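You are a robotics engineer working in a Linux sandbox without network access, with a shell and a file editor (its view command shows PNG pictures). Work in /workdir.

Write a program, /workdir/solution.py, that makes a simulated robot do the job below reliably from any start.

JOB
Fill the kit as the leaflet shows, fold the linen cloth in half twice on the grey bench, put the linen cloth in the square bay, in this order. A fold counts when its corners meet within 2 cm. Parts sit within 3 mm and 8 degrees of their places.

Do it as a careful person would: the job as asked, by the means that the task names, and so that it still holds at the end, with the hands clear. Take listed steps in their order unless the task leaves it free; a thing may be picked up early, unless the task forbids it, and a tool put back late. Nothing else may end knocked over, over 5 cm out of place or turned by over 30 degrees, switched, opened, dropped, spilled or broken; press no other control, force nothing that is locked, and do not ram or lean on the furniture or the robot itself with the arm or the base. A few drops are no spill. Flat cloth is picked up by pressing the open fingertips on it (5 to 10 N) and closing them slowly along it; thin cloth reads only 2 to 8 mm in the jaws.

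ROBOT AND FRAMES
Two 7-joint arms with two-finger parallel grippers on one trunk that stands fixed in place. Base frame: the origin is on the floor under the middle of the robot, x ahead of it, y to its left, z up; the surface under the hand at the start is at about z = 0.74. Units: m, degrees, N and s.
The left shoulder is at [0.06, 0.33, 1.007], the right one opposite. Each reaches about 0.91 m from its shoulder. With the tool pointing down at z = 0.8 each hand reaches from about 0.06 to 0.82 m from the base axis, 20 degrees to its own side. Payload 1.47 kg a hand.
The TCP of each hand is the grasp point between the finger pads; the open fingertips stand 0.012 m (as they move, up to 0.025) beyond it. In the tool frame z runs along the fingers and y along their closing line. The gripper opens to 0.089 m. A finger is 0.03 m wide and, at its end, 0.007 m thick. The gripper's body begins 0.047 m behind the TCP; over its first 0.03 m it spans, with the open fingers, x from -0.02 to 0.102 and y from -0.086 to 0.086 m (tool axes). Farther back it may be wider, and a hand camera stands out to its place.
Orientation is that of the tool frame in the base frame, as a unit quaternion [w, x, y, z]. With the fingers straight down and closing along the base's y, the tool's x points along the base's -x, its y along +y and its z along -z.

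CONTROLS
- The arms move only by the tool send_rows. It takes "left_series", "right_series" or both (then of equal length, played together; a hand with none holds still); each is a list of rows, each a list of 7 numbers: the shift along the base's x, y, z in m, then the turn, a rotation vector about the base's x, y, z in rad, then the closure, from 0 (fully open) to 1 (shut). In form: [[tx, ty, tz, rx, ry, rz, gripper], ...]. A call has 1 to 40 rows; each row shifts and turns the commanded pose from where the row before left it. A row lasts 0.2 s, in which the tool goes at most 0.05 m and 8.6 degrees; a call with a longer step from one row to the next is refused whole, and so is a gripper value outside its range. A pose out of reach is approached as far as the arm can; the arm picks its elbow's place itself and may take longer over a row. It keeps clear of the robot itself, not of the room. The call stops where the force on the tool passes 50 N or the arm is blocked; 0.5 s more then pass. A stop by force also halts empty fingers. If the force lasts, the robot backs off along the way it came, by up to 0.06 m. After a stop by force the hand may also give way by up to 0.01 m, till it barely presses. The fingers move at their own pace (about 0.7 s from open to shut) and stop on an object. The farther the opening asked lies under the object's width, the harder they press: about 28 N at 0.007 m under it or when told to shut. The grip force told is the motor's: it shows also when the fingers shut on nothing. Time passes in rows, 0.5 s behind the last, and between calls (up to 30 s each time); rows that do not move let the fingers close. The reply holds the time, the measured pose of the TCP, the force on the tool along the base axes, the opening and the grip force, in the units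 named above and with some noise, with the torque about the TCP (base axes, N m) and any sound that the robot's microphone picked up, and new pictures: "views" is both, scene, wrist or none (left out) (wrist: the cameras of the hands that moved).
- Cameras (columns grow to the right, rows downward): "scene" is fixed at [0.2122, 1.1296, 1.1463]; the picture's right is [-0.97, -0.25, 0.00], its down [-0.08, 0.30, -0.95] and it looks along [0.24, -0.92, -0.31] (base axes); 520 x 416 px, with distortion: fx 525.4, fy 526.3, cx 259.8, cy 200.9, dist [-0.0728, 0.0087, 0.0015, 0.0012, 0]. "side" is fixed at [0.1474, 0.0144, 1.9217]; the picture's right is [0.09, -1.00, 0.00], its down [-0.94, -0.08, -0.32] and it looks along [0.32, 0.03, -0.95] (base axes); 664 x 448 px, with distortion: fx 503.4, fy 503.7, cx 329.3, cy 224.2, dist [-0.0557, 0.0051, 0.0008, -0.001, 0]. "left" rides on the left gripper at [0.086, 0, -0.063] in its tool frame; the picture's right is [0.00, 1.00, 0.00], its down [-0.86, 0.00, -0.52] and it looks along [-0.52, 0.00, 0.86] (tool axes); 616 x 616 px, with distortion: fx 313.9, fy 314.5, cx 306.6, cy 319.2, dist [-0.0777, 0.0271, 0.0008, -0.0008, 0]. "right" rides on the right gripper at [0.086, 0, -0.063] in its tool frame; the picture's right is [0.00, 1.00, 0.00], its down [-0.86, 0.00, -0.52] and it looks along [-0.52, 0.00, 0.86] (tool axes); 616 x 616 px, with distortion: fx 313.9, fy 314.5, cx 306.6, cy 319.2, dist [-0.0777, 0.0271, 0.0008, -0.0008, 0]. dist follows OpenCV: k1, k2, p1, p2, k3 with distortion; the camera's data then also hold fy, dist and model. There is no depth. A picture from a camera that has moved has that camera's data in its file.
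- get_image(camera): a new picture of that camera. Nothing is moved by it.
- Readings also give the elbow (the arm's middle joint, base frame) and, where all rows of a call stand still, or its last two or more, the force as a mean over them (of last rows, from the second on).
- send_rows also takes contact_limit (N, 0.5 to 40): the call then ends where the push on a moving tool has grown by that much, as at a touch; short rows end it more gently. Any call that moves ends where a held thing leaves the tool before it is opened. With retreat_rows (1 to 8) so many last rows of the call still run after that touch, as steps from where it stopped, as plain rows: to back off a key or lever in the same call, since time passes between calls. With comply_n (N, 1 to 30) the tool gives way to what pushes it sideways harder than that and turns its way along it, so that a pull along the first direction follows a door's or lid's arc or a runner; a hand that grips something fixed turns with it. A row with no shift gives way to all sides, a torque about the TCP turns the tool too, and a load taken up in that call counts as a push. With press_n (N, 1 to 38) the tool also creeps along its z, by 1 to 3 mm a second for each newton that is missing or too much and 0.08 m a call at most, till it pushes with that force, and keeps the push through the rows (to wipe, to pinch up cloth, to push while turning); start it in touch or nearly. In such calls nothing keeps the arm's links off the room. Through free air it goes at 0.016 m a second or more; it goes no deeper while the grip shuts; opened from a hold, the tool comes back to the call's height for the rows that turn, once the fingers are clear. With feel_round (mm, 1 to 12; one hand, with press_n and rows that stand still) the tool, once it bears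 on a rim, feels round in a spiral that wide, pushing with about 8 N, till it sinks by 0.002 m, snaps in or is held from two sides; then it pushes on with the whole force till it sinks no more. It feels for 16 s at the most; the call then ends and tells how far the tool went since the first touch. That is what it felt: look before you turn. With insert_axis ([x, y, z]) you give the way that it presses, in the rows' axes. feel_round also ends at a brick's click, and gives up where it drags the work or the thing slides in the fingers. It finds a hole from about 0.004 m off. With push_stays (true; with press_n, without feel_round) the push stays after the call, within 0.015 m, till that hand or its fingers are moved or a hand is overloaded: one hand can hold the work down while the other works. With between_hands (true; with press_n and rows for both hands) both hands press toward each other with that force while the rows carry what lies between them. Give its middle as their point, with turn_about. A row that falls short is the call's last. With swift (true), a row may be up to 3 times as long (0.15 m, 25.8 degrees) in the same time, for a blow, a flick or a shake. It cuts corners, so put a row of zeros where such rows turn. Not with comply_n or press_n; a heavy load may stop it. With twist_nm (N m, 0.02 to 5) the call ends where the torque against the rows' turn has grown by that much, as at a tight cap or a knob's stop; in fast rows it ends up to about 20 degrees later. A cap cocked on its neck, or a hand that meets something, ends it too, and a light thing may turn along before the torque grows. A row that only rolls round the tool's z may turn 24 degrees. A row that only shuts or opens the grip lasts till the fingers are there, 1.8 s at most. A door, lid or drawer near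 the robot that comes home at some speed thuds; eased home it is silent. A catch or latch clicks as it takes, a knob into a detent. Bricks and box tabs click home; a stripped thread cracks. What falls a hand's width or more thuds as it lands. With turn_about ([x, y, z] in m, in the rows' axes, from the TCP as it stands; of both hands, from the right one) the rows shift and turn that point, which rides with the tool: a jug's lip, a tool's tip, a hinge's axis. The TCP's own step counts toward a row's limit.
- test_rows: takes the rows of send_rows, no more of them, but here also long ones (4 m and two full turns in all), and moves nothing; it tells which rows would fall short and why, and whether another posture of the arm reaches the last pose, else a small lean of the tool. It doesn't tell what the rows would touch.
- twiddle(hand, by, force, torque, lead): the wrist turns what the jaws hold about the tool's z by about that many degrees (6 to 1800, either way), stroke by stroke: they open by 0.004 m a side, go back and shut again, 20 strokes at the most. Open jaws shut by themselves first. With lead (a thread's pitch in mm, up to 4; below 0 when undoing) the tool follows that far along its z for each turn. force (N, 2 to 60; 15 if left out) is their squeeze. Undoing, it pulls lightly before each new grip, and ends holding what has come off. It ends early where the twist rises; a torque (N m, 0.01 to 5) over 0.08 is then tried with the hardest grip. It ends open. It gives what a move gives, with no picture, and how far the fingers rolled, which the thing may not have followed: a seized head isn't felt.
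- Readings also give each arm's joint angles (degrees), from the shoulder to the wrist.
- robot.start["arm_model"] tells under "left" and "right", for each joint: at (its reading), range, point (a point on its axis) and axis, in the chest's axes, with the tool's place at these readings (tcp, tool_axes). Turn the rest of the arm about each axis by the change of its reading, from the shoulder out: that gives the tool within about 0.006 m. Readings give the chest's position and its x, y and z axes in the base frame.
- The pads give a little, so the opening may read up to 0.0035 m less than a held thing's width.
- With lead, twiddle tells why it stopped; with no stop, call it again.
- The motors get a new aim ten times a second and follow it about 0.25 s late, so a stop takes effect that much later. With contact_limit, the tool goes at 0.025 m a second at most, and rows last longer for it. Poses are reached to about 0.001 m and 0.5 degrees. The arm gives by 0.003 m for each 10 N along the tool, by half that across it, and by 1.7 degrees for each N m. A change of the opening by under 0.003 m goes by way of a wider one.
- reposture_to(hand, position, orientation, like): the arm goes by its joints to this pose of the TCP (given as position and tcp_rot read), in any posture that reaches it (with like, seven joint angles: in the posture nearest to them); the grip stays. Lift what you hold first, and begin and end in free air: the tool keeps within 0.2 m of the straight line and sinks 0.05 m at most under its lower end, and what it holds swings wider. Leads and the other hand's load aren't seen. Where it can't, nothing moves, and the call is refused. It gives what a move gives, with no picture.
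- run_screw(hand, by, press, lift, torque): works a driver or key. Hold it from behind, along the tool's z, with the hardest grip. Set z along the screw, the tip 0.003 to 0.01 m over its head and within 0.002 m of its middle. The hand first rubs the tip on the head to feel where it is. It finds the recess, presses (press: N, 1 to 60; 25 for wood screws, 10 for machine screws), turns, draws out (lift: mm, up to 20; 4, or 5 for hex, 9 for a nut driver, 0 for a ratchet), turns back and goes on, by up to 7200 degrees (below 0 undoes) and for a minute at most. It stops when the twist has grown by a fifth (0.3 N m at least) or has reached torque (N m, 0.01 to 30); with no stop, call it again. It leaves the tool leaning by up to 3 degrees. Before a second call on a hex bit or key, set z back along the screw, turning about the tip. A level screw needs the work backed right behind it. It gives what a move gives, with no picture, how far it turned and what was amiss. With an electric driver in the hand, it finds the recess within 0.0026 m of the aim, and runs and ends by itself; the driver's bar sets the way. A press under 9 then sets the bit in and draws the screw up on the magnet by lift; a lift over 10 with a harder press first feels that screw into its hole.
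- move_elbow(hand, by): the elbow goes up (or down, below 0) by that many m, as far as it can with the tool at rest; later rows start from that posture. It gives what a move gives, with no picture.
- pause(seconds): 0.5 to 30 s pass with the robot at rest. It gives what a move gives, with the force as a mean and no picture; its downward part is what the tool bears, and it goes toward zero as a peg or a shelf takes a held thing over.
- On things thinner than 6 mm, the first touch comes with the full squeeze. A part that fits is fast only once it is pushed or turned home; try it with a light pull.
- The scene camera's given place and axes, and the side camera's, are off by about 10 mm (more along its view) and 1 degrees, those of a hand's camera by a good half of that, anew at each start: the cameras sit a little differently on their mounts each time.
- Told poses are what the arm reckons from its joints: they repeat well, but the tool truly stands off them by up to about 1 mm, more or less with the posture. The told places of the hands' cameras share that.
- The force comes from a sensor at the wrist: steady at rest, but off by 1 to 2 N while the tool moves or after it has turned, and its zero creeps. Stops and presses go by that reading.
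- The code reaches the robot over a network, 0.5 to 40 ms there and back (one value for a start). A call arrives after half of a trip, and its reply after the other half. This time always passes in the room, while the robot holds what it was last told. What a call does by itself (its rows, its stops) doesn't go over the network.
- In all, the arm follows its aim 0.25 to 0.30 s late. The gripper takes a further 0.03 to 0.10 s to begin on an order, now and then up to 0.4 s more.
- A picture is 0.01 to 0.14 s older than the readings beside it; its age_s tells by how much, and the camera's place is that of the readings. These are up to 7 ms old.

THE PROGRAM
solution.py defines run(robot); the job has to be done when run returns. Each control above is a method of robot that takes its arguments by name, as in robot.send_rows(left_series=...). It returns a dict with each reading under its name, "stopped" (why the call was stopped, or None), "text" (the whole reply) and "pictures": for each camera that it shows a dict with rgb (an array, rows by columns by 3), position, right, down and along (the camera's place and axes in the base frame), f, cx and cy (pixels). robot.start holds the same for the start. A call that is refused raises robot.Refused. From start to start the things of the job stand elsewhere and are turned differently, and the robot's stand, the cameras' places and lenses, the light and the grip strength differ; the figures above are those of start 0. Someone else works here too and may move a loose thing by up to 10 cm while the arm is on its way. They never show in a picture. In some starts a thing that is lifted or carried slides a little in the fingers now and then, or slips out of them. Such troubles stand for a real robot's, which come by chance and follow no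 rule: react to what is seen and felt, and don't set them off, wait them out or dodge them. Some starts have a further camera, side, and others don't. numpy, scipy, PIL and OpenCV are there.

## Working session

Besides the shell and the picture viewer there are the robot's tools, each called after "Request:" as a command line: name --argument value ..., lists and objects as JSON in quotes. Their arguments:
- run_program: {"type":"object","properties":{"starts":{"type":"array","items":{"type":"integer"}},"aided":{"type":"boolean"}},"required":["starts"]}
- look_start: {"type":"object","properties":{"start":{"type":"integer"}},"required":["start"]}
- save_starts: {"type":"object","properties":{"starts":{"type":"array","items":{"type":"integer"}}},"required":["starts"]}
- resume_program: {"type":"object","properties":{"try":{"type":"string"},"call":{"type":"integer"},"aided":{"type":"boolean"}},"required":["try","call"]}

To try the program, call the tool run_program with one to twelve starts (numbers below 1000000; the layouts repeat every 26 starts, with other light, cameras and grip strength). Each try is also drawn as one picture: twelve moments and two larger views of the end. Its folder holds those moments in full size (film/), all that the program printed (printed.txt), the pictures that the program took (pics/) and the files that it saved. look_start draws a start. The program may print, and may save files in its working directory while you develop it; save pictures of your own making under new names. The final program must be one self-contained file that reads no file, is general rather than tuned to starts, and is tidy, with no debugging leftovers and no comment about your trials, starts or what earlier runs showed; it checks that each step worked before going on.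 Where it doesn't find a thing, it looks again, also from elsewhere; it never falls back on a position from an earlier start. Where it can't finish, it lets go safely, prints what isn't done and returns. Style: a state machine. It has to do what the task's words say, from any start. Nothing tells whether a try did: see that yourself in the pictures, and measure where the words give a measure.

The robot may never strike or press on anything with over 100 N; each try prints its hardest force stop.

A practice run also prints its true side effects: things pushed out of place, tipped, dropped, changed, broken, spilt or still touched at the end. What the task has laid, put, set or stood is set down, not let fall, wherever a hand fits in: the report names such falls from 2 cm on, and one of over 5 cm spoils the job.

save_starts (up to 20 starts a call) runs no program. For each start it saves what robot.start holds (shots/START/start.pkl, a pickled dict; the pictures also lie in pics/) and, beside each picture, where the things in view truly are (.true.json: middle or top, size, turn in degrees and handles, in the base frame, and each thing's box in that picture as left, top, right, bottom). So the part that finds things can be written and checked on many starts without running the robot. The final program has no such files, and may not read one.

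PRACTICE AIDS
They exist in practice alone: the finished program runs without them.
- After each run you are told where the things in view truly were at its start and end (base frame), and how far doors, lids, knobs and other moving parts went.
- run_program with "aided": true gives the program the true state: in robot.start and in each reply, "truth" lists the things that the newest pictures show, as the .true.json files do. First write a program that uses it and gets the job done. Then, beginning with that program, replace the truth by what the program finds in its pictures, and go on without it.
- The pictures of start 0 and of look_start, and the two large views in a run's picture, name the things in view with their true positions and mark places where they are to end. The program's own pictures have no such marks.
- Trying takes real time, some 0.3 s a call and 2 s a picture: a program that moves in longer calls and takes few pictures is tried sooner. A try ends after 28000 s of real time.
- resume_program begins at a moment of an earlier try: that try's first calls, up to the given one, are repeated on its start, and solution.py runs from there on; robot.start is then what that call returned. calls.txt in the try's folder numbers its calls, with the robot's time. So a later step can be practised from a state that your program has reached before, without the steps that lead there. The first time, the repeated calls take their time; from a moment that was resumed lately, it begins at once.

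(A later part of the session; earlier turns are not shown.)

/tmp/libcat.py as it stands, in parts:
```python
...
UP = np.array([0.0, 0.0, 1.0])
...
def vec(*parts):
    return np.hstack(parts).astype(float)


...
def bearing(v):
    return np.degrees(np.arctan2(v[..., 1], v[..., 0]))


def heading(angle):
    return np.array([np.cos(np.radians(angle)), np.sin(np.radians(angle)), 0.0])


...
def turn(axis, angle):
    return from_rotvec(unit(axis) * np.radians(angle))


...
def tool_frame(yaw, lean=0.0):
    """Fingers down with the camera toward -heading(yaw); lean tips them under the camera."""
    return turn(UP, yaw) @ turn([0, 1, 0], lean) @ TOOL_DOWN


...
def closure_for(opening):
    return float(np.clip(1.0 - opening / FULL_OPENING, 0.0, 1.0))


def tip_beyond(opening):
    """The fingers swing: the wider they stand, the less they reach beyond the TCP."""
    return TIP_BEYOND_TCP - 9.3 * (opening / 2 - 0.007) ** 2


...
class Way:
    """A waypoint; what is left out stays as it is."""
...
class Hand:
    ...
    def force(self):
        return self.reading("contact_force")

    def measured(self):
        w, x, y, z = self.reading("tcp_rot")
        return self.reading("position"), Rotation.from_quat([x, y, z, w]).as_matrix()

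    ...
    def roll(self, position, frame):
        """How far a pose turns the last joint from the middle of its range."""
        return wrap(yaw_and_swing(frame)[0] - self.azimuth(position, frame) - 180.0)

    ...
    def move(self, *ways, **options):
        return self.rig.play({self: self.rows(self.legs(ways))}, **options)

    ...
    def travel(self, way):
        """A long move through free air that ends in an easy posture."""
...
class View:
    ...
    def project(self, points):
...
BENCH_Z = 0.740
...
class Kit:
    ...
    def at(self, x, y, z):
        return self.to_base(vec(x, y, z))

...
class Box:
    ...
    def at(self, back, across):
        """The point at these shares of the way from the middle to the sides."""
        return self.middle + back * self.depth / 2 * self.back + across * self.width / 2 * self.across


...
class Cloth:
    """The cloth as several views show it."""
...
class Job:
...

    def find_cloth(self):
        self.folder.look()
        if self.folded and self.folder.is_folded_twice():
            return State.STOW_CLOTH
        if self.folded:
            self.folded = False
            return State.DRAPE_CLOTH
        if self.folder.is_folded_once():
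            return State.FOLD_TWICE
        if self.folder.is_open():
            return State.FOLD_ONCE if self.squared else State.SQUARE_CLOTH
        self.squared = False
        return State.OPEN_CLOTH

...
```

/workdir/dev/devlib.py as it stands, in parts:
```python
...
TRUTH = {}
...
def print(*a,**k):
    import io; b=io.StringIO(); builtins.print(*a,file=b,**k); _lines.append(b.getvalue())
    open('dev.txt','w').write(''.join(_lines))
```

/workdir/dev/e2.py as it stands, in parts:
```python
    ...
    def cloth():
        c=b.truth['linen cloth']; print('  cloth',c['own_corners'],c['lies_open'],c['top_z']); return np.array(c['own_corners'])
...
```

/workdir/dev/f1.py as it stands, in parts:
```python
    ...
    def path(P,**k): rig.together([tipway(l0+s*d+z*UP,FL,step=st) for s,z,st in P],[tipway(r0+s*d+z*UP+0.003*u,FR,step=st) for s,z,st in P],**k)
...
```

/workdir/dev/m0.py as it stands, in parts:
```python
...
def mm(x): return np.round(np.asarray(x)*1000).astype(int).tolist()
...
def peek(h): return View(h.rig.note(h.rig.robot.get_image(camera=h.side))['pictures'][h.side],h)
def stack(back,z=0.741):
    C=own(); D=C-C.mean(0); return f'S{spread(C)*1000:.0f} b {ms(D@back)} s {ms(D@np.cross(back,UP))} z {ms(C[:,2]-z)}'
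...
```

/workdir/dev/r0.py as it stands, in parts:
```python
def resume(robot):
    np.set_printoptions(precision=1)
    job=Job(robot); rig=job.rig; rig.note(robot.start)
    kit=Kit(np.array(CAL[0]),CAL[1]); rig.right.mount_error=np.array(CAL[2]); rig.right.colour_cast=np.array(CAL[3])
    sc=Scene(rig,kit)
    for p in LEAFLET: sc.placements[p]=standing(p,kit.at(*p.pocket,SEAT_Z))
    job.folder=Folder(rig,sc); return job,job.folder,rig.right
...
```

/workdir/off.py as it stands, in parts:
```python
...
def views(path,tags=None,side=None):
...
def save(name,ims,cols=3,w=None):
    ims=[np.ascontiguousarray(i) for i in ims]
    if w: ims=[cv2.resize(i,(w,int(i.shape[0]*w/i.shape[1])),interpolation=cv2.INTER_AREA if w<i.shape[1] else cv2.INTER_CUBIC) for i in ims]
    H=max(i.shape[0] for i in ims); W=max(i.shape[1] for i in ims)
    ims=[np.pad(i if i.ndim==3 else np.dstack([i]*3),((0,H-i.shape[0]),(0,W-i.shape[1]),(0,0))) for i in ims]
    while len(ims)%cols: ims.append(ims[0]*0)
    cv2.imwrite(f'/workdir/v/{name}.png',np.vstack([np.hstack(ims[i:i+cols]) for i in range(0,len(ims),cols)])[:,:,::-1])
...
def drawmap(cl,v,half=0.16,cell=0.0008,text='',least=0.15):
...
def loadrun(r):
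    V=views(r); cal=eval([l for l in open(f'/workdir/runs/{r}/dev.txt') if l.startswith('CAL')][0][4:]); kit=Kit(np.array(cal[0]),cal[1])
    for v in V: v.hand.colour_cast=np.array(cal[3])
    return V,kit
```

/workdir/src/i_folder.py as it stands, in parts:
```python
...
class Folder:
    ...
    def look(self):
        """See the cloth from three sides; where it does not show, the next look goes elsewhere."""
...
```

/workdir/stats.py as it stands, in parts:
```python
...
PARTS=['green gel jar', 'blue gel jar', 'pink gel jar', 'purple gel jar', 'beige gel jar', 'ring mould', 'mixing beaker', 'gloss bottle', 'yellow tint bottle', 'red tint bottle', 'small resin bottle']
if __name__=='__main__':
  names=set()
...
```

```bash
cd /workdir && cat > dev/r14.py <<'E'
def show(tag,R,back,z=0.741):
    peek(R); print(f'  {tag} {R.opening*1000:.1f} F{R.force[2]:.0f}',stack(back,z),'top',mm(TRUTH['linen cloth']['top_z']-0.74))
def pad_pose(P,fr,o):
    return P-fr@vec(0,-np.sign(fr[2,1])*o/2,tip_beyond(o))
def trybite(F,R,path,peeks=True):
    b=F.box; back=b.back; m=F.cloth.map
    loc=(m.outline-b.middle)@np.array([back,b.across]).T
    near=(abs(loc[:,1])<0.015)&(loc[:,0]<0); front=b.middle+np.median(loc[near,0])*back
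    f0=min([tool_frame(bearing(back)+s) for s in (90,-90)],key=lambda f:abs(R.roll(front,f)))
    def way(x,z,t,o,**k):
        fr=turn(np.cross(back,UP),t)@f0; z=max(z,7.5*np.sin(np.radians(t))-0.3)
        return Way(pad_pose(front+x/1000*back+z/1000*UP,fr,max(o,2)/1000),fr,closure_for(o/1000),**k)
    x,z,t,o=path[0]
    R.move(Way(R.position+0.05*UP)); R.travel(way(x,130,t,o)); R.move(way(x,15,t,o,step=0.02),way(x,z,t,o,step=0.005),Way(rows=2))
    for p in path[1:]:
        R.move(way(*p,rows=5),Way(rows=2))
        if peeks: show(str(p),R,back)
    print('jaw',R.opening*1000)
@guarded
def run(robot):
    job,F,R=resume(robot); F.back=heading(-90); F.last_seen=F.kit.at(0,-0.35,BENCH_Z); F.look(); trybite(F,R,**ARG)
E
cat > /tmp/crop.py <<'E'
from off import *
import glob,os
n=int(sys.argv[1]); R=sorted(glob.glob('/workdir/runs/*/'),key=os.path.getmtime)[-n:]
ims=[]
for r in R:
    print(open(r+'dev.txt').read()[:1800])
    for v in views(r+'log.pkl')[int(sys.argv[2]):]:
        pos,fr=v.hand.measured(); o=v.hand.opening
        P=pos+fr@vec(0,-np.sign(fr[2,1])*o/2,tip_beyond(o)); c=v.project(P)
        up=v.project(P+0.01*UP)-c; a=np.degrees(np.arctan2(up[0],-up[1]))
        M=cv2.getRotationMatrix2D((float(c[0]),float(c[1])),a,2.2); M[:,2]+=np.array([170,170])-c
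        ims.append(cv2.warpAffine(v.rgb,M,(400,300),flags=cv2.INTER_CUBIC))
save('a',ims,4)
E
cp /tmp/crop.py tips.py; ./rs 101_start18 dev/r14.py "ARG=dict(path=[(-7,0,7,85),(4,0,7,74),(7,7,20,70),(11,13,45,45),(11,13,45,25),(11,13,45,8),(12,6,45,8),(12,6,45,4),(12,6,45,0)])"
```

```text
(no output)
```

Request:
resume_program --try "101_start18" --call 130 --aided true

```text
start 18: the program ran to its end; ended at 304 s after 29 calls; force stops 0; side effects: linen is still touched; picture: runs/102_start18/film.png
truly, at the start (base frame, m): green gel jar middle [0.528, 0.274, 0.766], turned -82.0 degrees; blue gel jar middle [0.445, 0.272, 0.766], turned 6.0 degrees; pink gel jar middle [0.491, 0.33, 0.766], turned 161.0 degrees; purple gel jar middle [0.335, 0.348, 0.766], turned 80.0 degrees; beige gel jar middle [0.598, 0.322, 0.766], turned -144.0 degrees; ring mould middle [0.371, 0.461, 0.751], turned 51.0 degrees; mixing beaker middle [0.414, 0.39, 0.772], turned -159.0 degrees; gloss bottle middle [0.477, 0.451, 0.779], turned -96.0 degrees; yellow tint bottle middle [0.547, 0.485, 0.775], turned -54.0 degrees; red tint bottle middle [0.64, 0.386, 0.787], turned -134.0 degrees; small resin bottle middle [0.573, 0.475, 0.754], turned -180.0 degrees; linen cloth middle [0.557, -0.357, 0.76], its own corners [[0.606, -0.461, 0.741], [0.576, -0.373, 0.741], [0.549, -0.287, 0.741], [0.445, -0.321, 0.742]], 25% lying open; grey bench top [0.685, 0.155, 0.74], turned -90.0 degrees; square bay top [0.462, -0.056, 0.757], turned -90.0 degrees; class kit middle [0.462, 0.027, 0.762], turned -90.0 degrees; kit board middle [0.58, 0.125, 0.75], turned -90.0 degrees
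truly, at the end (base frame, m): green gel jar middle [0.528, 0.274, 0.766], turned -82.0 degrees; blue gel jar middle [0.445, 0.272, 0.766], turned 6.0 degrees; pink gel jar middle [0.491, 0.33, 0.766], turned 161.0 degrees; purple gel jar middle [0.335, 0.348, 0.766], turned 80.0 degrees; beige gel jar middle [0.598, 0.322, 0.766], turned -144.0 degrees; ring mould middle [0.371, 0.461, 0.751], turned 51.0 degrees; mixing beaker middle [0.414, 0.39, 0.772], turned -159.0 degrees; gloss bottle middle [0.477, 0.451, 0.779], turned -96.0 degrees; yellow tint bottle middle [0.547, 0.485, 0.775], turned -54.0 degrees; red tint bottle middle [0.64, 0.386, 0.787], turned -134.0 degrees; small resin bottle middle [0.573, 0.475, 0.754], turned -180.0 degrees; linen cloth middle [0.44, -0.351, 0.743], its own corners [[0.374, -0.403, 0.742], [0.377, -0.402, 0.743], [0.378, -0.427, 0.741], [0.378, -0.425, 0.748]], 27% lying open; grey bench top [0.685, 0.155, 0.74], turned -90.0 degrees; square bay top [0.462, -0.056, 0.757], turned -90.0 degrees; class kit middle [0.462, 0.027, 0.762], turned -90.0 degrees; kit board middle [0.58, 0.125, 0.75], turned -90.0 degrees
```

```bash
cd /workdir && ./py tips.py 1 3
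```

```text
  a0.28 147x145 f0.95 PACKET S25 b -11,-12,13,11 s 3,0,-2,-1 z 1,2,0,7
  (4, 0, 7, 74) 74.5 F4 S25 b -11,-12,13,11 s 3,0,-2,-1 z 1,2,0,7 top 13
  (7, 7, 20, 70) 70.7 F1 S24 b -11,-12,12,10 s 2,-1,-1,-1 z 1,2,0,7 top 17
  (11, 13, 45, 45) 44.8 F1 S25 b -11,-12,13,10 s 3,0,-1,-1 z 1,2,0,7 top 13
  (11, 13, 45, 25) 25.2 F1 S25 b -11,-12,13,10 s 3,0,-1,-1 z 1,2,0,7 top 13
  (11, 13, 45, 8) 7.3 F1 S25 b -11,-12,13,10 s 3,0,-1,-1 z 1,2,0,7 top 13
  (12, 6, 45, 8) 7.3 F1 S25 b -11,-12,13,10 s 3,0,-1,-1 z 1,2,0,7 top 13
  (12, 6, 45, 4) 3.5 F1 S25 b -11,-12,13,10 s 3,0,-1,-1 z 1,2,0,7 top 13
  (12, 6, 45, 0) 0.0 F1 S25 b -11,-12,13,11 s 3,0,-1,-1 z 1,2,0,7 top 13
jaw 0.0
```

View /workdir/v/a.png

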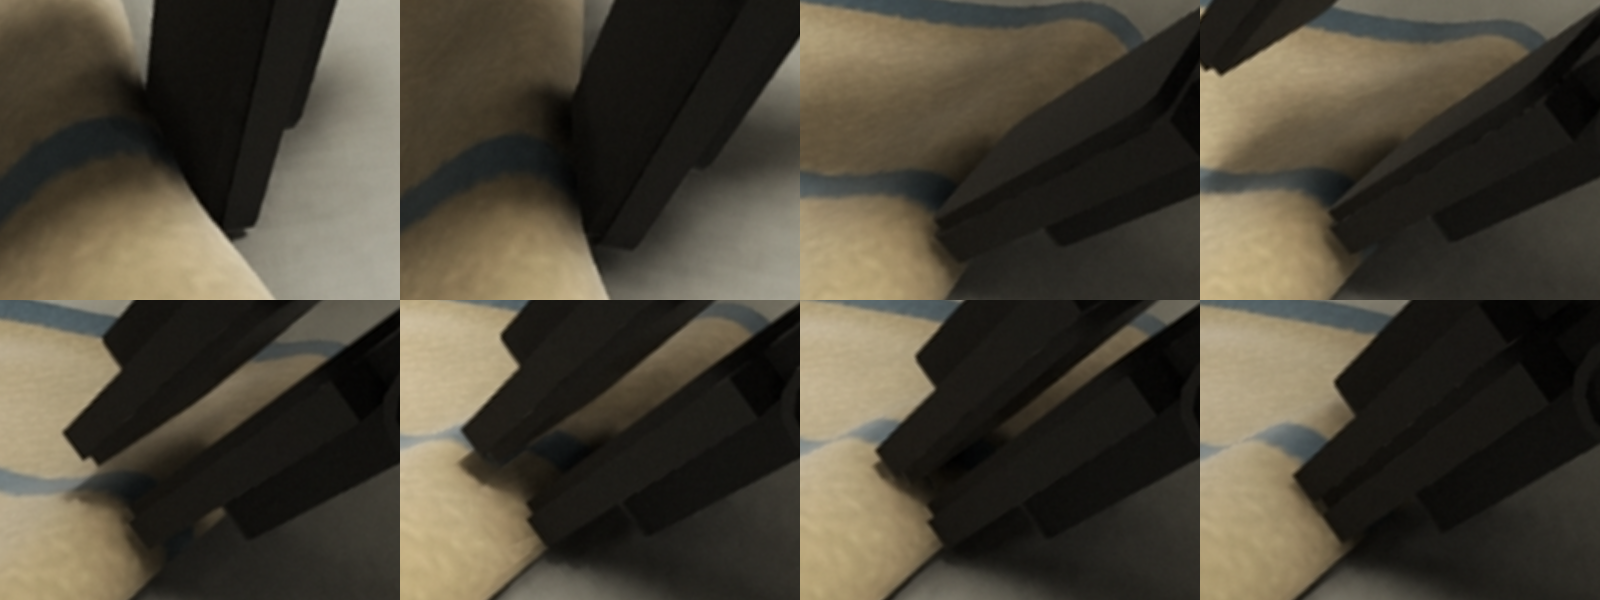

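```bash
cd /workdir && cat dev/r10.py dev/r11.py; for r in runs/09[1-6]*; do echo $r; grep -v "^  a0" $r/dev.txt | cut -c1-150 | head -24; done; sed -n 1,16p runs/101_start18/calls.txt >/dev/null
```

```text
@guarded
def run(robot):
    job,F,R=resume(robot); peek(R); K=np.array(TRUTH['linen cloth']['corners']); print(K); o=np.argsort(K[:,1])[2:]; M,O=sorted(K[o],key=lambda p:p[0]); C=own().mean(0)
    for P,yaw,sl in ((M,0,72),(O,-180,68),(C,-25,70),((M+O)/2,-90,65)):
        w=viewpoint(vec(P[:2],0.745),0.12,yaw,sl,25); print(R.reach_margin(w.position,w.frame),gripper_points(w.position,w.frame,0.088)[:,2].min())
        try: R.travel(Way(w.position+0.1*UP,w.frame)); R.move(w); R.look(); R.move(Way(w.position+0.1*UP))
        except Trouble as t: print(t)
def show(tag,R,back,z=0.741):
    peek(R); print(f'  {tag} {R.opening*1000:.1f}',stack(back,z),'top',mm(TRUTH['linen cloth']['top_z']-0.74))
def across(F,R,op=0.035,cover=0.012,side=0.0,hold=0.001,force=7,drag=0.05,stop=0.066,lean=0,rel=0.03):
    b=F.box; back=b.back; m=F.cloth.map
    loc=(m.outline-b.middle)@np.array([back,b.across]).T
    near=(abs(loc[:,1]-side)<0.015)&(loc[:,0]<0); front=b.middle+np.median(loc[near,0])*back+side*b.across
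    fr=tool_frame(bearing(-back)); M=front+(cover-0.015)*back
    print('roll',R.roll(M,fr))
    R.travel(Way(M+0.14*UP,fr)); R.move(Way(M+0.06*UP,closure=closure_for(op)),tips(M,fr,0.012,op)); show('at',R,back)
    R.move(Way(rows=10),Way(closure=closure_for(hold),rows=int(op/0.003)),Way(rows=3),press_n=force,**DOWN); show('shut',R,back)
    k=F.kit; bk=heading(k.yaw-90); end=k.at(*BAY_MIDDLE,FLOOR_Z)-(stop-cover+0.015)*bk
    R.move(Way(R.position+drag*UP-0.025*back,step=0.005)); show('up',R,back)
    f=tool_frame(bearing(-bk),lean)
    w=[Way(end+d*bk+h*UP-TIP_BEYOND_TCP*f[:,2],f,step=0.01) for d,h in [(0.14,BENCH_Z+drag-FLOOR_Z),(0.05,BENCH_Z+drag-FLOOR_Z-0.005),(0.0,0.02),(0.0,0.004)]]
    R.move(*w); show('down',R,back,FLOOR_Z)
    R.move(Way(closure=closure_for(rel),rows=6),Way(rows=2),Way(R.position+0.03*UP,step=0.006),Way(R.position+0.1*UP))
    R.travel(R.within_reach(viewpoint(k.at(*BAY_MIDDLE,FLOOR_Z),0.22,-180,10,12))); R.move(Way(closure=0.0),Way(rows=2)); show('bay',R,back,FLOOR_Z)
    print(mm(k.from_base(own())[:,:2]-BAY_MIDDLE))
@guarded
def run(robot):
    job,F,R=resume(robot); F.back=heading(-90); F.last_seen=F.kit.at(0,-0.35,BENCH_Z); F.look(); print(ARG); across(F,R,**ARG)
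runs/091_start9
{}
  at 29.6 S14 b 0,-1,3,-1 s 0,-2,2,-1 z 0,1,2,14 top 16
  shut 0.4 S13 b -1,-1,3,-1 s 1,-2,2,-1 z 0,1,2,13 top 18
  up 0.4 S13 b -1,-1,2,0 s 1,-1,2,-1 z 0,1,2,13 top 50
  ! 389.8 ['stopped in row 22 (right hand): the held thing left the tool; the commanded pose is now the measured one']
,-0.35,BENCH_Z); F.look(); print(ARG); regrip(F,R,**ARG)
                                                                                                             ~~~~~~^^^^^^^^^^^
  File "solution.py", line 2393, in regrip
    R.move(*w); show('down',R,back,FLOOR_Z)
    ~~~~~~^^^^
  File "solution.py", line 283, in move
    return self.rig.play({self: self.rows(self.legs(ways))}, **options)
           ~~~~~~~~~~~~~^^^^^^^^^^^^^^^^^^^^^^^^^^^^^^^^^^^^^^^^^^^^^^^
  File "solution.py", line 364, in play
    raise Trouble(reply["stopped"] or "a pose was out of reach")
<run_path>.Trouble: stopped in row 22 (right hand): the held thing left the tool; the commanded pose is now the measured one

runs/092_start9
{'tilt': 45, 'op': 0.035}
  at 34.8 S14 b 0,-1,3,-1 s 0,-2,2,-1 z 0,1,2,14 top 16
  scooped 34.8 S14 b 0,-1,3,-1 s 0,-2,2,-1 z 0,1,2,14 top 25
  shut 1.6 S14 b 0,0,3,-4 s 0,-2,2,0 z 0,1,2,13 top 25
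  up 1.6 S20 b 4,4,4,-12 s 0,-2,0,1 z 1,2,2,13 top 54
  down 1.6 S32 b 10,11,-3,-18 s 4,2,-2,-4 z 2,3,5,14 top 36
  bay 88.8 S31 b 10,11,-4,-18 s 3,2,-2,-3 z 2,3,5,14 top 36
[[-62, -77], [-60, -78], [-58, -63], [-59, -49]]
runs/093_start9
[[ 0.5 -0.3  0.7]
 [ 0.5 -0.4  0.7]
 [ 0.6 -0.4  0.7]
 [ 0.6 -0.2  0.7]]
0.009954055446599303 0.7625909202429142
-0.10622034575771744 0.7708854246643733
a pose was out of reach
0.022859220988609846 0.7667514228327297
0.14127482035410432 0.7770257311701115
runs/094_start9
{}
roll -93.80828729716622
  at 34.8 S14 b 0,-1,3,-1 s 0,-2,2,-1 z 0,1,2,14 top 16
  shut 2.0 S15 b 1,0,3,-5 s 1,-1,2,-2 z 0,1,2,14 top 24
  up 1.6 S20 b 3,4,6,-13 s 0,-3,0,3 z 0,1,2,6 top 65
  down 1.6 S36 b 4,9,11,-24 s 0,-2,2,0 z 1,2,3,12 top 46
  bay 88.4 S35 b 3,8,12,-22 s 0,-2,2,-1 z 1,2,3,13 top 41
[[-72, -63], [-69, -68], [-73, -72], [-74, -38]]
runs/095_start9
{'path': [(-7, 0, 7, 85), (4, 0, 7, 74), (7, 7, 20, 70), (12, 12, 40, 60), (19, 7, 40, 45)]}
  (4, 0, 7, 74) 74.4 F3 S14 b 0,-1,3,-1 s 0,-2,2,-1 z 0,1,2,14 top 16
  (7, 7, 20, 70) 70.4 F0 S14 b -1,-1,2,0 s 0,-2,2,-1 z 0,1,2,14 top 16
  (12, 12, 40, 60) 60.0 F0 S13 b -1,-1,3,-1 s 1,-1,2,-1 z 0,1,2,13 top 20
  (19, 7, 40, 45) 44.8 F0 S13 b -1,-1,3,-1 s 0,-2,2,-1 z 0,1,2,13 top 23
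  shut 10.4 F3 S16 b 2,2,2,-5 s 1,-1,2,-1 z 0,1,2,14 top 20
  up 10.4 F-0 S16 b 3,3,0,-7 s 1,-2,2,-1 z 0,1,1,13 top 62
  down 2.4 F0 S21 b 5,3,4,-12 s 1,-1,1,-2 z 1,2,3,14 top 43
  bay 88.4 F0 S21 b 5,3,4,-12 s 1,-1,1,-1 z 1,2,3,14 top 35
[[-67, -59], [-65, -57], [-67, -58], [-67, -42]]
runs/096_start9
{'path': [(-7, 0, 7, 85), (4, 0, 7, 74), (7, 7, 20, 70), (11, 12, 40, 60), (16, 9, 42, 55), (12, 24, 45, 45)]}
  (4, 0, 7, 74) 75.2 F3 S14 b 0,-1,3,-1 s 0,-2,2,-1 z 0,1,2,14 top 16
  (7, 7, 20, 70) 70.4 F0 S14 b 0,-1,3,-1 s 0,-2,2,-1 z 0,1,2,14 top 16
  (11, 12, 40, 60) 60.0 F0 S13 b -1,-1,2,0 s 0,-2,2,-1 z 0,1,2,13 top 19
  (16, 9, 42, 55) 55.2 F0 S13 b -1,-1,2,0 s 0,-2,2,-1 z 0,1,2,13 top 23
  (12, 24, 45, 45) 45.2 F0 S14 b 0,-1,3,-1 s 0,-2,2,-1 z 0,1,2,14 top 16
  shut 0.0 F0 S14 b 0,-1,3,-1 s 0,-2,2,-1 z 0,1,2,14 top 16
  up 0.0 F0 S14 b 0,-1,3,-1 s 0,-2,2,-1 z 0,1,2,14 top 16
  down 0.0 F0 S14 b 0,-1,3,-1 s 0,-2,2,-1 z -16,-15,-14,-2 top 16
  bay 88.8 F0 S14 b 0,-1,3,-1 s 0,-2,2,-1 z -16,-15,-14,-2 top 16
[[-78, -335], [-76, -334], [-79, -338], [-77, -334]]
```

```bash
cd /workdir && cat > dev/r15.py <<'E'
def show(tag,R,back,z=0.741):
    peek(R); print(f'  {tag} {R.opening*1000:.1f} F{R.force[2]:.0f} z{(R.position[2]-BENCH_Z)*1000:.1f}',stack(back,z),'top',mm(TRUTH['linen cloth']['top_z']-0.74))
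def arch(F,R,L=50,steps=(40,25,12,1),drop=2.5,force=5,lift=True):
    b=F.box; back=b.back; m=F.cloth.map
    loc=(m.outline-b.middle)@np.array([back,b.across]).T
    near=(abs(loc[:,1])<0.015)&(loc[:,0]<0); front=b.middle+np.median(loc[near,0])*back
    f0=min([tool_frame(bearing(back)+s) for s in (90,-90)],key=lambda f:abs(R.roll(front,f)))
    def way(z,o,**k):
        t=min(10,np.degrees(np.arcsin(min(1,drop/max(o,1)))))
        fr=turn(np.cross(back,UP),t)@f0; s=np.sign(fr[:,1]@back)
        return Way(front+L/1000*back+z/1000*UP-fr@vec(0,s*max(o,6)/2000,tip_beyond(max(o,6)/1000)),fr,closure_for(o/1000),**k)
    o=L+8
    R.move(Way(R.position+0.05*UP)); R.travel(way(100,o)); R.move(way(20,o,step=0.02),way(4,o,step=0.005)); R.move(Way(rows=8),press_n=force,**DOWN)
    dz=(R.position-way(4,o).position)[2]*1000+4; print('L',L,'pin z',dz)
    for q in steps:
        R.move(way(dz,q,rows=max(3,int((o-q)/3.5))),Way(rows=2)); o=q; show(str(q),R,back)
    p=R.position
    if lift:
        R.move(Way(p+0.05*UP-0.04*back,step=0.005)); show('up',R,back)
        R.move(Way(p+0.005*UP-0.05*back,step=0.005),Way(p+0.005*UP-0.07*back,step=0.005)); show('down',R,back)
    R.move(Way(R.position+0.005*UP-0.03*back,closure=closure_for(0.07),rows=10),Way(R.position+0.06*UP-0.03*back,step=0.01)); show('free',R,back)
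@guarded
def run(robot):
    job,F,R=resume(robot); F.back=heading(-90); F.last_seen=F.kit.at(0,-0.35,BENCH_Z); F.look(); arch(F,R,**ARG)
E
./rs 101_start18 dev/r15.py "ARG=dict(L=55,steps=(45,35,25,12,1))"
```

```text
(no output)
```

Request:
resume_program --try "101_start18" --call 130 --aided true

```text
start 18: the program ran to its end; ended at 307 s after 30 calls; force stops 0; side effects: none; picture: runs/103_start18/film.png
truly, at the start (base frame, m): green gel jar middle [0.528, 0.274, 0.766], turned -82.0 degrees; blue gel jar middle [0.445, 0.272, 0.766], turned 6.0 degrees; pink gel jar middle [0.491, 0.33, 0.766], turned 161.0 degrees; purple gel jar middle [0.335, 0.348, 0.766], turned 80.0 degrees; beige gel jar middle [0.598, 0.322, 0.766], turned -144.0 degrees; ring mould middle [0.371, 0.461, 0.751], turned 51.0 degrees; mixing beaker middle [0.414, 0.39, 0.772], turned -159.0 degrees; gloss bottle middle [0.477, 0.451, 0.779], turned -96.0 degrees; yellow tint bottle middle [0.547, 0.485, 0.775], turned -54.0 degrees; red tint bottle middle [0.64, 0.386, 0.787], turned -134.0 degrees; small resin bottle middle [0.573, 0.475, 0.754], turned -180.0 degrees; linen cloth middle [0.557, -0.357, 0.76], its own corners [[0.606, -0.461, 0.741], [0.576, -0.373, 0.741], [0.549, -0.287, 0.741], [0.445, -0.321, 0.742]], 25% lying open; grey bench top [0.685, 0.155, 0.74], turned -90.0 degrees; square bay top [0.462, -0.056, 0.757], turned -90.0 degrees; class kit middle [0.462, 0.027, 0.762], turned -90.0 degrees; kit board middle [0.58, 0.125, 0.75], turned -90.0 degrees
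truly, at the end (base frame, m): green gel jar middle [0.528, 0.274, 0.766], turned -82.0 degrees; blue gel jar middle [0.445, 0.272, 0.766], turned 6.0 degrees; pink gel jar middle [0.491, 0.33, 0.766], turned 161.0 degrees; purple gel jar middle [0.335, 0.348, 0.766], turned 80.0 degrees; beige gel jar middle [0.598, 0.322, 0.766], turned -144.0 degrees; ring mould middle [0.371, 0.461, 0.751], turned 51.0 degrees; mixing beaker middle [0.414, 0.39, 0.772], turned -159.0 degrees; gloss bottle middle [0.477, 0.451, 0.779], turned -96.0 degrees; yellow tint bottle middle [0.547, 0.485, 0.775], turned -54.0 degrees; red tint bottle middle [0.64, 0.386, 0.787], turned -134.0 degrees; small resin bottle middle [0.573, 0.475, 0.754], turned -180.0 degrees; linen cloth middle [0.441, -0.287, 0.745], its own corners [[0.377, -0.344, 0.742], [0.38, -0.343, 0.743], [0.379, -0.361, 0.741], [0.381, -0.358, 0.75]], 26% lying open; square bay top [0.462, -0.056, 0.757], turned -90.0 degrees; class kit middle [0.462, 0.027, 0.762], turned -90.0 degrees; kit board middle [0.58, 0.125, 0.75], turned -90.0 degrees; folded green t-shirt middle [0.45, 0.807, 0.771], turned -89.0 degrees
```

```bash
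cd /workdir && sed -i 's/P=pos+fr@vec(0,-np.sign(fr\[2,1\])\*o\/2,tip_beyond(o))/P=pos+fr@vec(0,0,tip_beyond(o))/; s/a,2.2)/a,1.7)/; s/\[170,170\]/[200,170]/' tips.py; ./py tips.py 1 3
```

```text
  a0.28 148x144 f0.95 PACKET S25 b -11,-12,13,11 s 3,0,-2,-1 z 1,2,0,7
L 55 pin z 3.3476195682925445
  45 44.1 F5 z24.8 S24 b -11,-12,12,10 s 3,0,-1,-1 z 1,2,0,7 top 19
  35 34.3 F4 z26.0 S25 b -11,-12,13,10 s 3,0,-1,-1 z 1,2,0,7 top 25
  25 24.8 F4 z26.7 S24 b -10,-12,12,9 s 3,0,-1,-1 z 1,2,0,7 top 27
  12 13.6 F3 z26.9 S24 b -10,-12,12,9 s 3,0,-1,-1 z 1,2,0,7 top 27
  1 12.3 F4 z27.3 S24 b -10,-12,12,9 s 3,0,-1,-1 z 1,2,0,7 top 28
  up 12.3 F1 z77.3 S20 b -8,-10,10,8 s 2,-1,0,0 z 0,1,0,6 top 77
  down 12.3 F0 z32.3 S18 b -7,-9,9,7 s 2,-1,0,-1 z 1,2,0,10 top 32
  free 70.3 F1 z92.3 S18 b -7,-9,10,6 s 2,-1,0,-2 z 1,2,0,9 top 21
```

View /workdir/v/a.png

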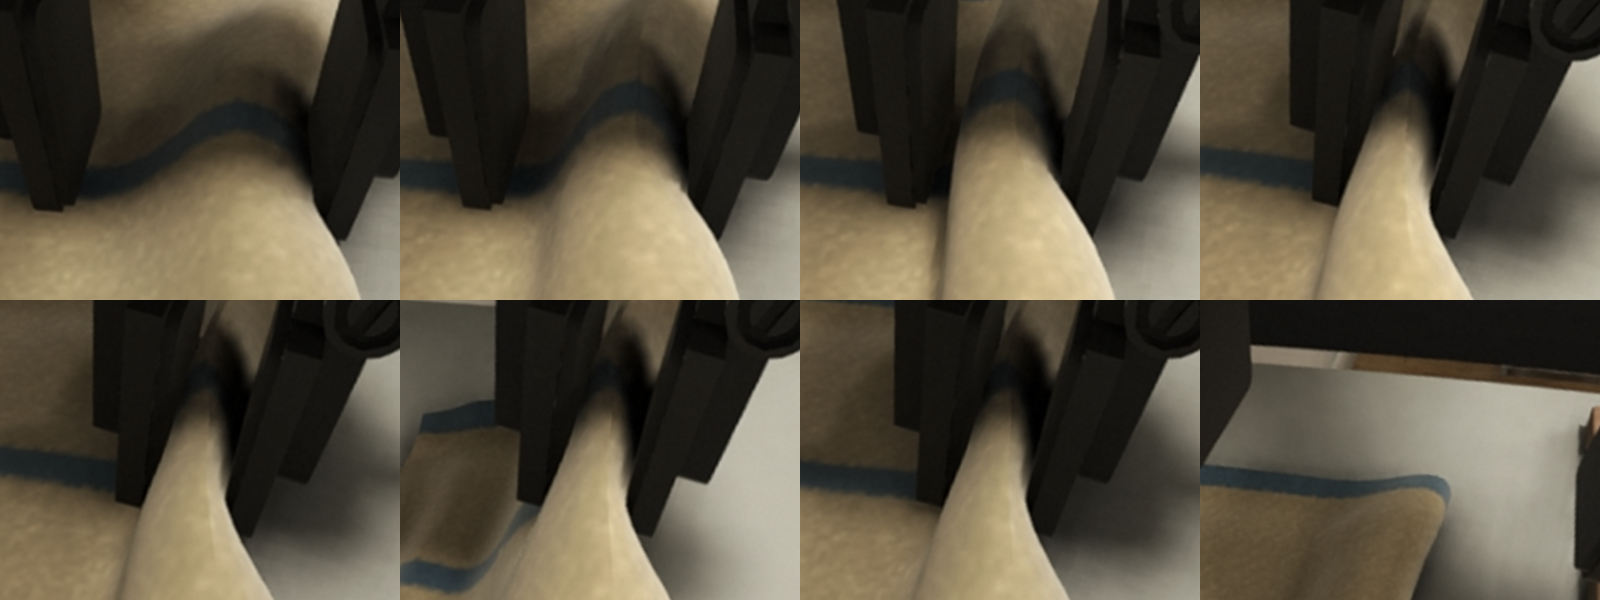

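```bash
cd /workdir && cat > maps.py <<'F'
from off import *
# maps.py cols size run:look,look ...
def looks(V):
    idx=[i for i,v in enumerate(V) if v.tag.startswith('find_cloth')]
    return [V[idx[k]:idx[k]+3] for k in range(0,len(idx)-2,3)]
if __name__=='__main__':
    ims=[]
    for a in sys.argv[3:]:
        r,ks=a.split(':'); V,kit=loadrun(r.replace('_','_start')); L=looks(V)
        for k in (map(int,ks.split(',')) if ks else range(len(L))):
            try: cl=Cloth(L[k],kit); ims.append(drawmap(cl,L[k][1],0.2,0.4/int(sys.argv[2]),f'{r}:{k}',0.3))
            except Exception as e: print(a,k,e)
    save('a',ims,int(sys.argv[1]))
F
./py maps.py 5 330 101_1:0,1,2 101_2:0,1 101_6:1,2,3,5 101_9:0,1,2,3 101_4:1 101_21:3
```

```text
(no output)
```

View /workdir/v/a.png

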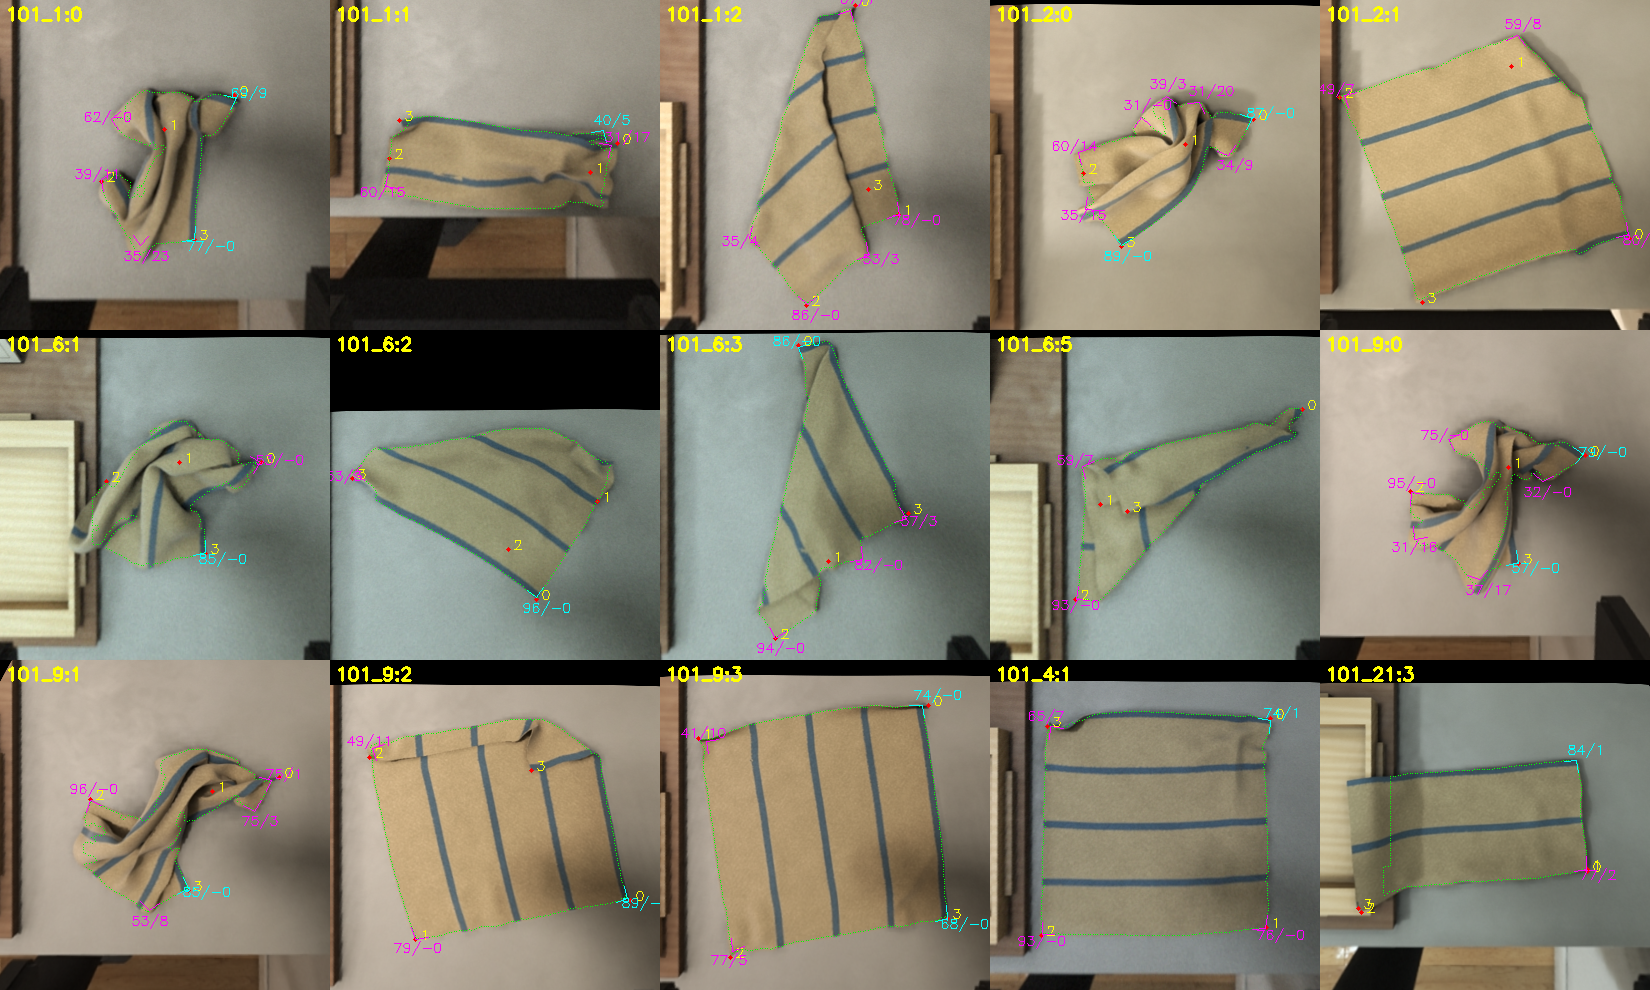

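```bash
cd /workdir && grep -v CAL runs/100_start13/dev.txt | cut -c1-260 | sed -n '20,34p'; sed -n '/^class Scene/,$p' src/f_plan.py | head -75; grep -n "def ramp" -A4 src/*.py; grep -n "^BAY\|^KIT_\|^BOARD\|^BENCH\|^FLOOR\|^RIM" src/*.py; ./py maps.py 5 330 100_13:6,7,8 100_5:4,5,6,7,8 100_22:5,6
```

```text
  a0.32 215x163 f0.67 S79/c3:3 p78/c0:2 p68/c2:122 S66/c3:64
291 open_cloth
   c2.3 b-180 180,-15,42>180,-15,30 180,0,0>180,0,0 jaw 2.1 2.4
  ! 328.8 ['stopped in row 33 (left hand): the force on the tool passed its limit at 52 N (the readings are from after the stop); the commanded pose is now the measured one']
OPEN_CLOTH: stopped in row 33 (left hand): the force on the tool passed its limit at 52 N (the readings are from after the stop); the commanded pose is now the measured one
329 recover_cloth
  a0.15 121x117 f0.80 p47/c3:69 S23/c3:29 p18/c0:64 S12/c0:50
368 open_cloth
368 drape_cloth
   c0.5 b-180 0,0,15>0,0,15 jaw 2.4
  a0.35 255x150 f0.67 S89/c0:1 p80/c2:27 S70/c3:29 p43/c1:63
415 open_cloth
   c2.3 b-180 180,-15,42>180,-15,30 180,0,0>180,0,0 jaw 2.8 5.9
  ! 447.5 ['stopped in row 26 (left hand): the held thing left the tool; the commanded pose is now the measured one']
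OPEN_CLOTH: stopped in row 26 (left hand): the held thing left the tool; the commanded pose is now the measured one
class Scene:
    """What stands on the bench, as far as it is known, and how to get past it."""

    def __init__(self, rig, kit):
        self.kit, self.placements = kit, {}
        sheet = [kit.at(np.interp(z, (BOARD_Z, LEAFLET_TOP), LEAFLET_X) + back, y, z)
                 for y in np.linspace(*LEAFLET_Y, 22) for z in np.linspace(BOARD_Z, LEAFLET_TOP, 18)
                 for back in (-0.005, 0.015)]
        pedestals = [vec(hand.shoulder[:2], z) + PEDESTAL_RADIUS * circle(16)
                     for hand in (rig.left, rig.right) for z in np.arange(0.75, 1.08, 0.025)]
        wall = [kit.at(x, BENCH_END - 0.005, z) for x in np.arange(-0.3, 0.5, 0.025) for z in np.arange(0.75, 1.4, 0.025)]
        self.fixtures = np.vstack([sheet, *pedestals, wall])

    def obstacles(self, without=None):
        return np.vstack([self.fixtures, *(p.skin() for p in self.placements.values() if p.part != without)])

    def gaps(self, position, frame, opening, obstacles):
        """The gripper's distance from the obstacles' points, and from the ground."""
        boxes = gripper_boxes(opening)
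        local = (obstacles - position) @ frame
        local = local[np.all(abs(local - (0.02, 0.0, -0.1)) < (0.12, 0.13, 0.17), 1)][:, None]
        outside = norm(np.maximum(np.maximum(boxes[:, 0] - local, local - boxes[:, 1]), 0.0))
        points = gripper_points(position, frame, opening)
        return outside.min(initial=0.03), np.min(points[:, 2] - self.kit.surface(points, 0.002))

    def best_approach(self, hand, grip, placement, openings, shunned=()):
        """Cost, tool pose and opening of the best way to stand with a grip at a placement."""
        level = unit(np.cross(UP, placement.axis)) if placement.tilt > 5.0 else heading(0.0)
        obstacles, best = self.obstacles(without=placement.part), (np.inf, None, None, None)
        for spin in range(0, 360, 180 if placement.tilt > 70.0 else 15):
            position, frame = grip.tool_pose(placement, turn(placement.axis, spin) @ level)
            reach = min(hand.reach_margin(position + lift * UP, frame) for lift in (0.0, APPROACH))
            roll, lean = abs(hand.roll(position, frame)), angle_between(frame[:, 2], -UP)
            if reach < 0.003 or roll > 150.0 or lean > 62.0:
                continue
            effort = (roll / 150.0) ** 4 + 0.3 * roll / 150.0 + 2.0 * ramp(reach, 0.04, 0.0) + lean / 60.0
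            effort += sum(3.0 for other in shunned if norm(to_rotvec(frame @ other.T)) < 0.6)
            for narrower, opening in enumerate(openings):
                if effort < best[0]:
                    gaps = np.array([self.gaps(position + lift * UP, frame, opening, obstacles)
                                     for lift in (0.0, 0.015, 0.03)]).min(0)
                    cost = effort + 0.6 * narrower + 4.0 * ramp(gaps[0], 0.012, 0.0) ** 2
                    if gaps[0] > 0.001 and gaps[1] > 0.001 and cost < best[0]:
                        best = cost, position, frame, opening
        return best

    def plan_move(self, hand, source, targets, shunned):
        """The grip, the tool's pose and opening at the source, and the target of the best move.

        Targets come with what speaks against each."""
        width, best = 2 * source.part.shape.radius, (np.inf,)
        for drawback, grip in possible_grips(source.part):
            if drawback > best[0] - 0.5:
                break
            cost, *pick = self.best_approach(hand, grip, source, (width + 0.018, width + 0.009), shunned)
            for objection, target in targets:
                if drawback + cost + objection < best[0]:
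                    total = drawback + cost + objection + self.best_approach(hand, grip, target, [width + RELEASE_GAP])[0]
                    best = min(best, (total, grip, *pick, target), key=lambda plan: plan[0])
        if best[0] == np.inf:
            raise Trouble(f"no way to grip the {source.part.name}")
        return best[1:]

    def is_free(self, hand, position, frame, opening, obstacles, grip=None):
        """Whether a pose is in reach, and the hand with what it holds well clear of everything."""
        if hand.reach_margin(position, frame) < 0.0 or min(self.gaps(position, frame, opening, obstacles)) < BERTH:
            return False
        if grip is None:
            return True
        points = grip.held(position, frame).skin()[::3]
        near = obstacles[norm(obstacles - position) < 0.12]
        return min(np.min(points[:, 2] - self.kit.surface(points, 0.01)),
                   norm(near[:, None] - points).min(initial=1.0)) > BERTH

    def route(self, hand, goal, grip=None):
src/c_camera.py:91:def ramp(values, zero_at, one_at):
src/c_camera.py-92-    return np.clip((values - zero_at) / (one_at - zero_at), 0.0, 1.0)
src/c_camera.py-93-
src/c_camera.py-94-
src/c_camera.py-95-def blur(image, sigma):
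src/d_kit.py:6:BENCH_Z = 0.740
src/d_kit.py:7:BOARD_Z = 0.752
src/d_kit.py:8:FLOOR_Z = 0.757
src/d_kit.py:11:RIM_Z = 0.772
src/d_kit.py:12:BENCH_FRONT = -0.167
src/d_kit.py:13:BENCH_END = -0.652
src/d_kit.py:17:BOARD_X = (-0.147, 0.383)
src/d_kit.py:18:BOARD_Y = (-0.197, 0.393)
src/d_kit.py:19:KIT_X, KIT_Y = (-0.118, 0.118), (-0.178, 0.178)
src/d_kit.py:20:BAY_X, BAY_Y = (-0.087, 0.087), (-0.170, 0.004)
src/d_kit.py:21:BAY_MIDDLE = (0.0, -0.083)
src/i_folder.py:18:BENCH_PLACES = ((0.022, 0.025, 0.0), (0.07, 0.025, 0.5), (0.12, 0.025, 1.0), (0.008, 0.01, 2.0))
src/i_folder.py:26:RIM_BITE = ((-0.028, -0.0085, 45, 0.034), (-0.004, -0.0085, 45, 0.034), (-0.004, 0.0, 45, 0.03), (0.004, 0.009, 45, 0.005),
src/i_folder.py:32:BAY_PATH = ((0.14, 0.033, 30), (0.05, 0.028, 15), (0.0, 0.012, 10))
src/i_folder.py:33:BAY_END = (0.0, BAY_MIDDLE[1] + 0.056, FLOOR_Z)
```

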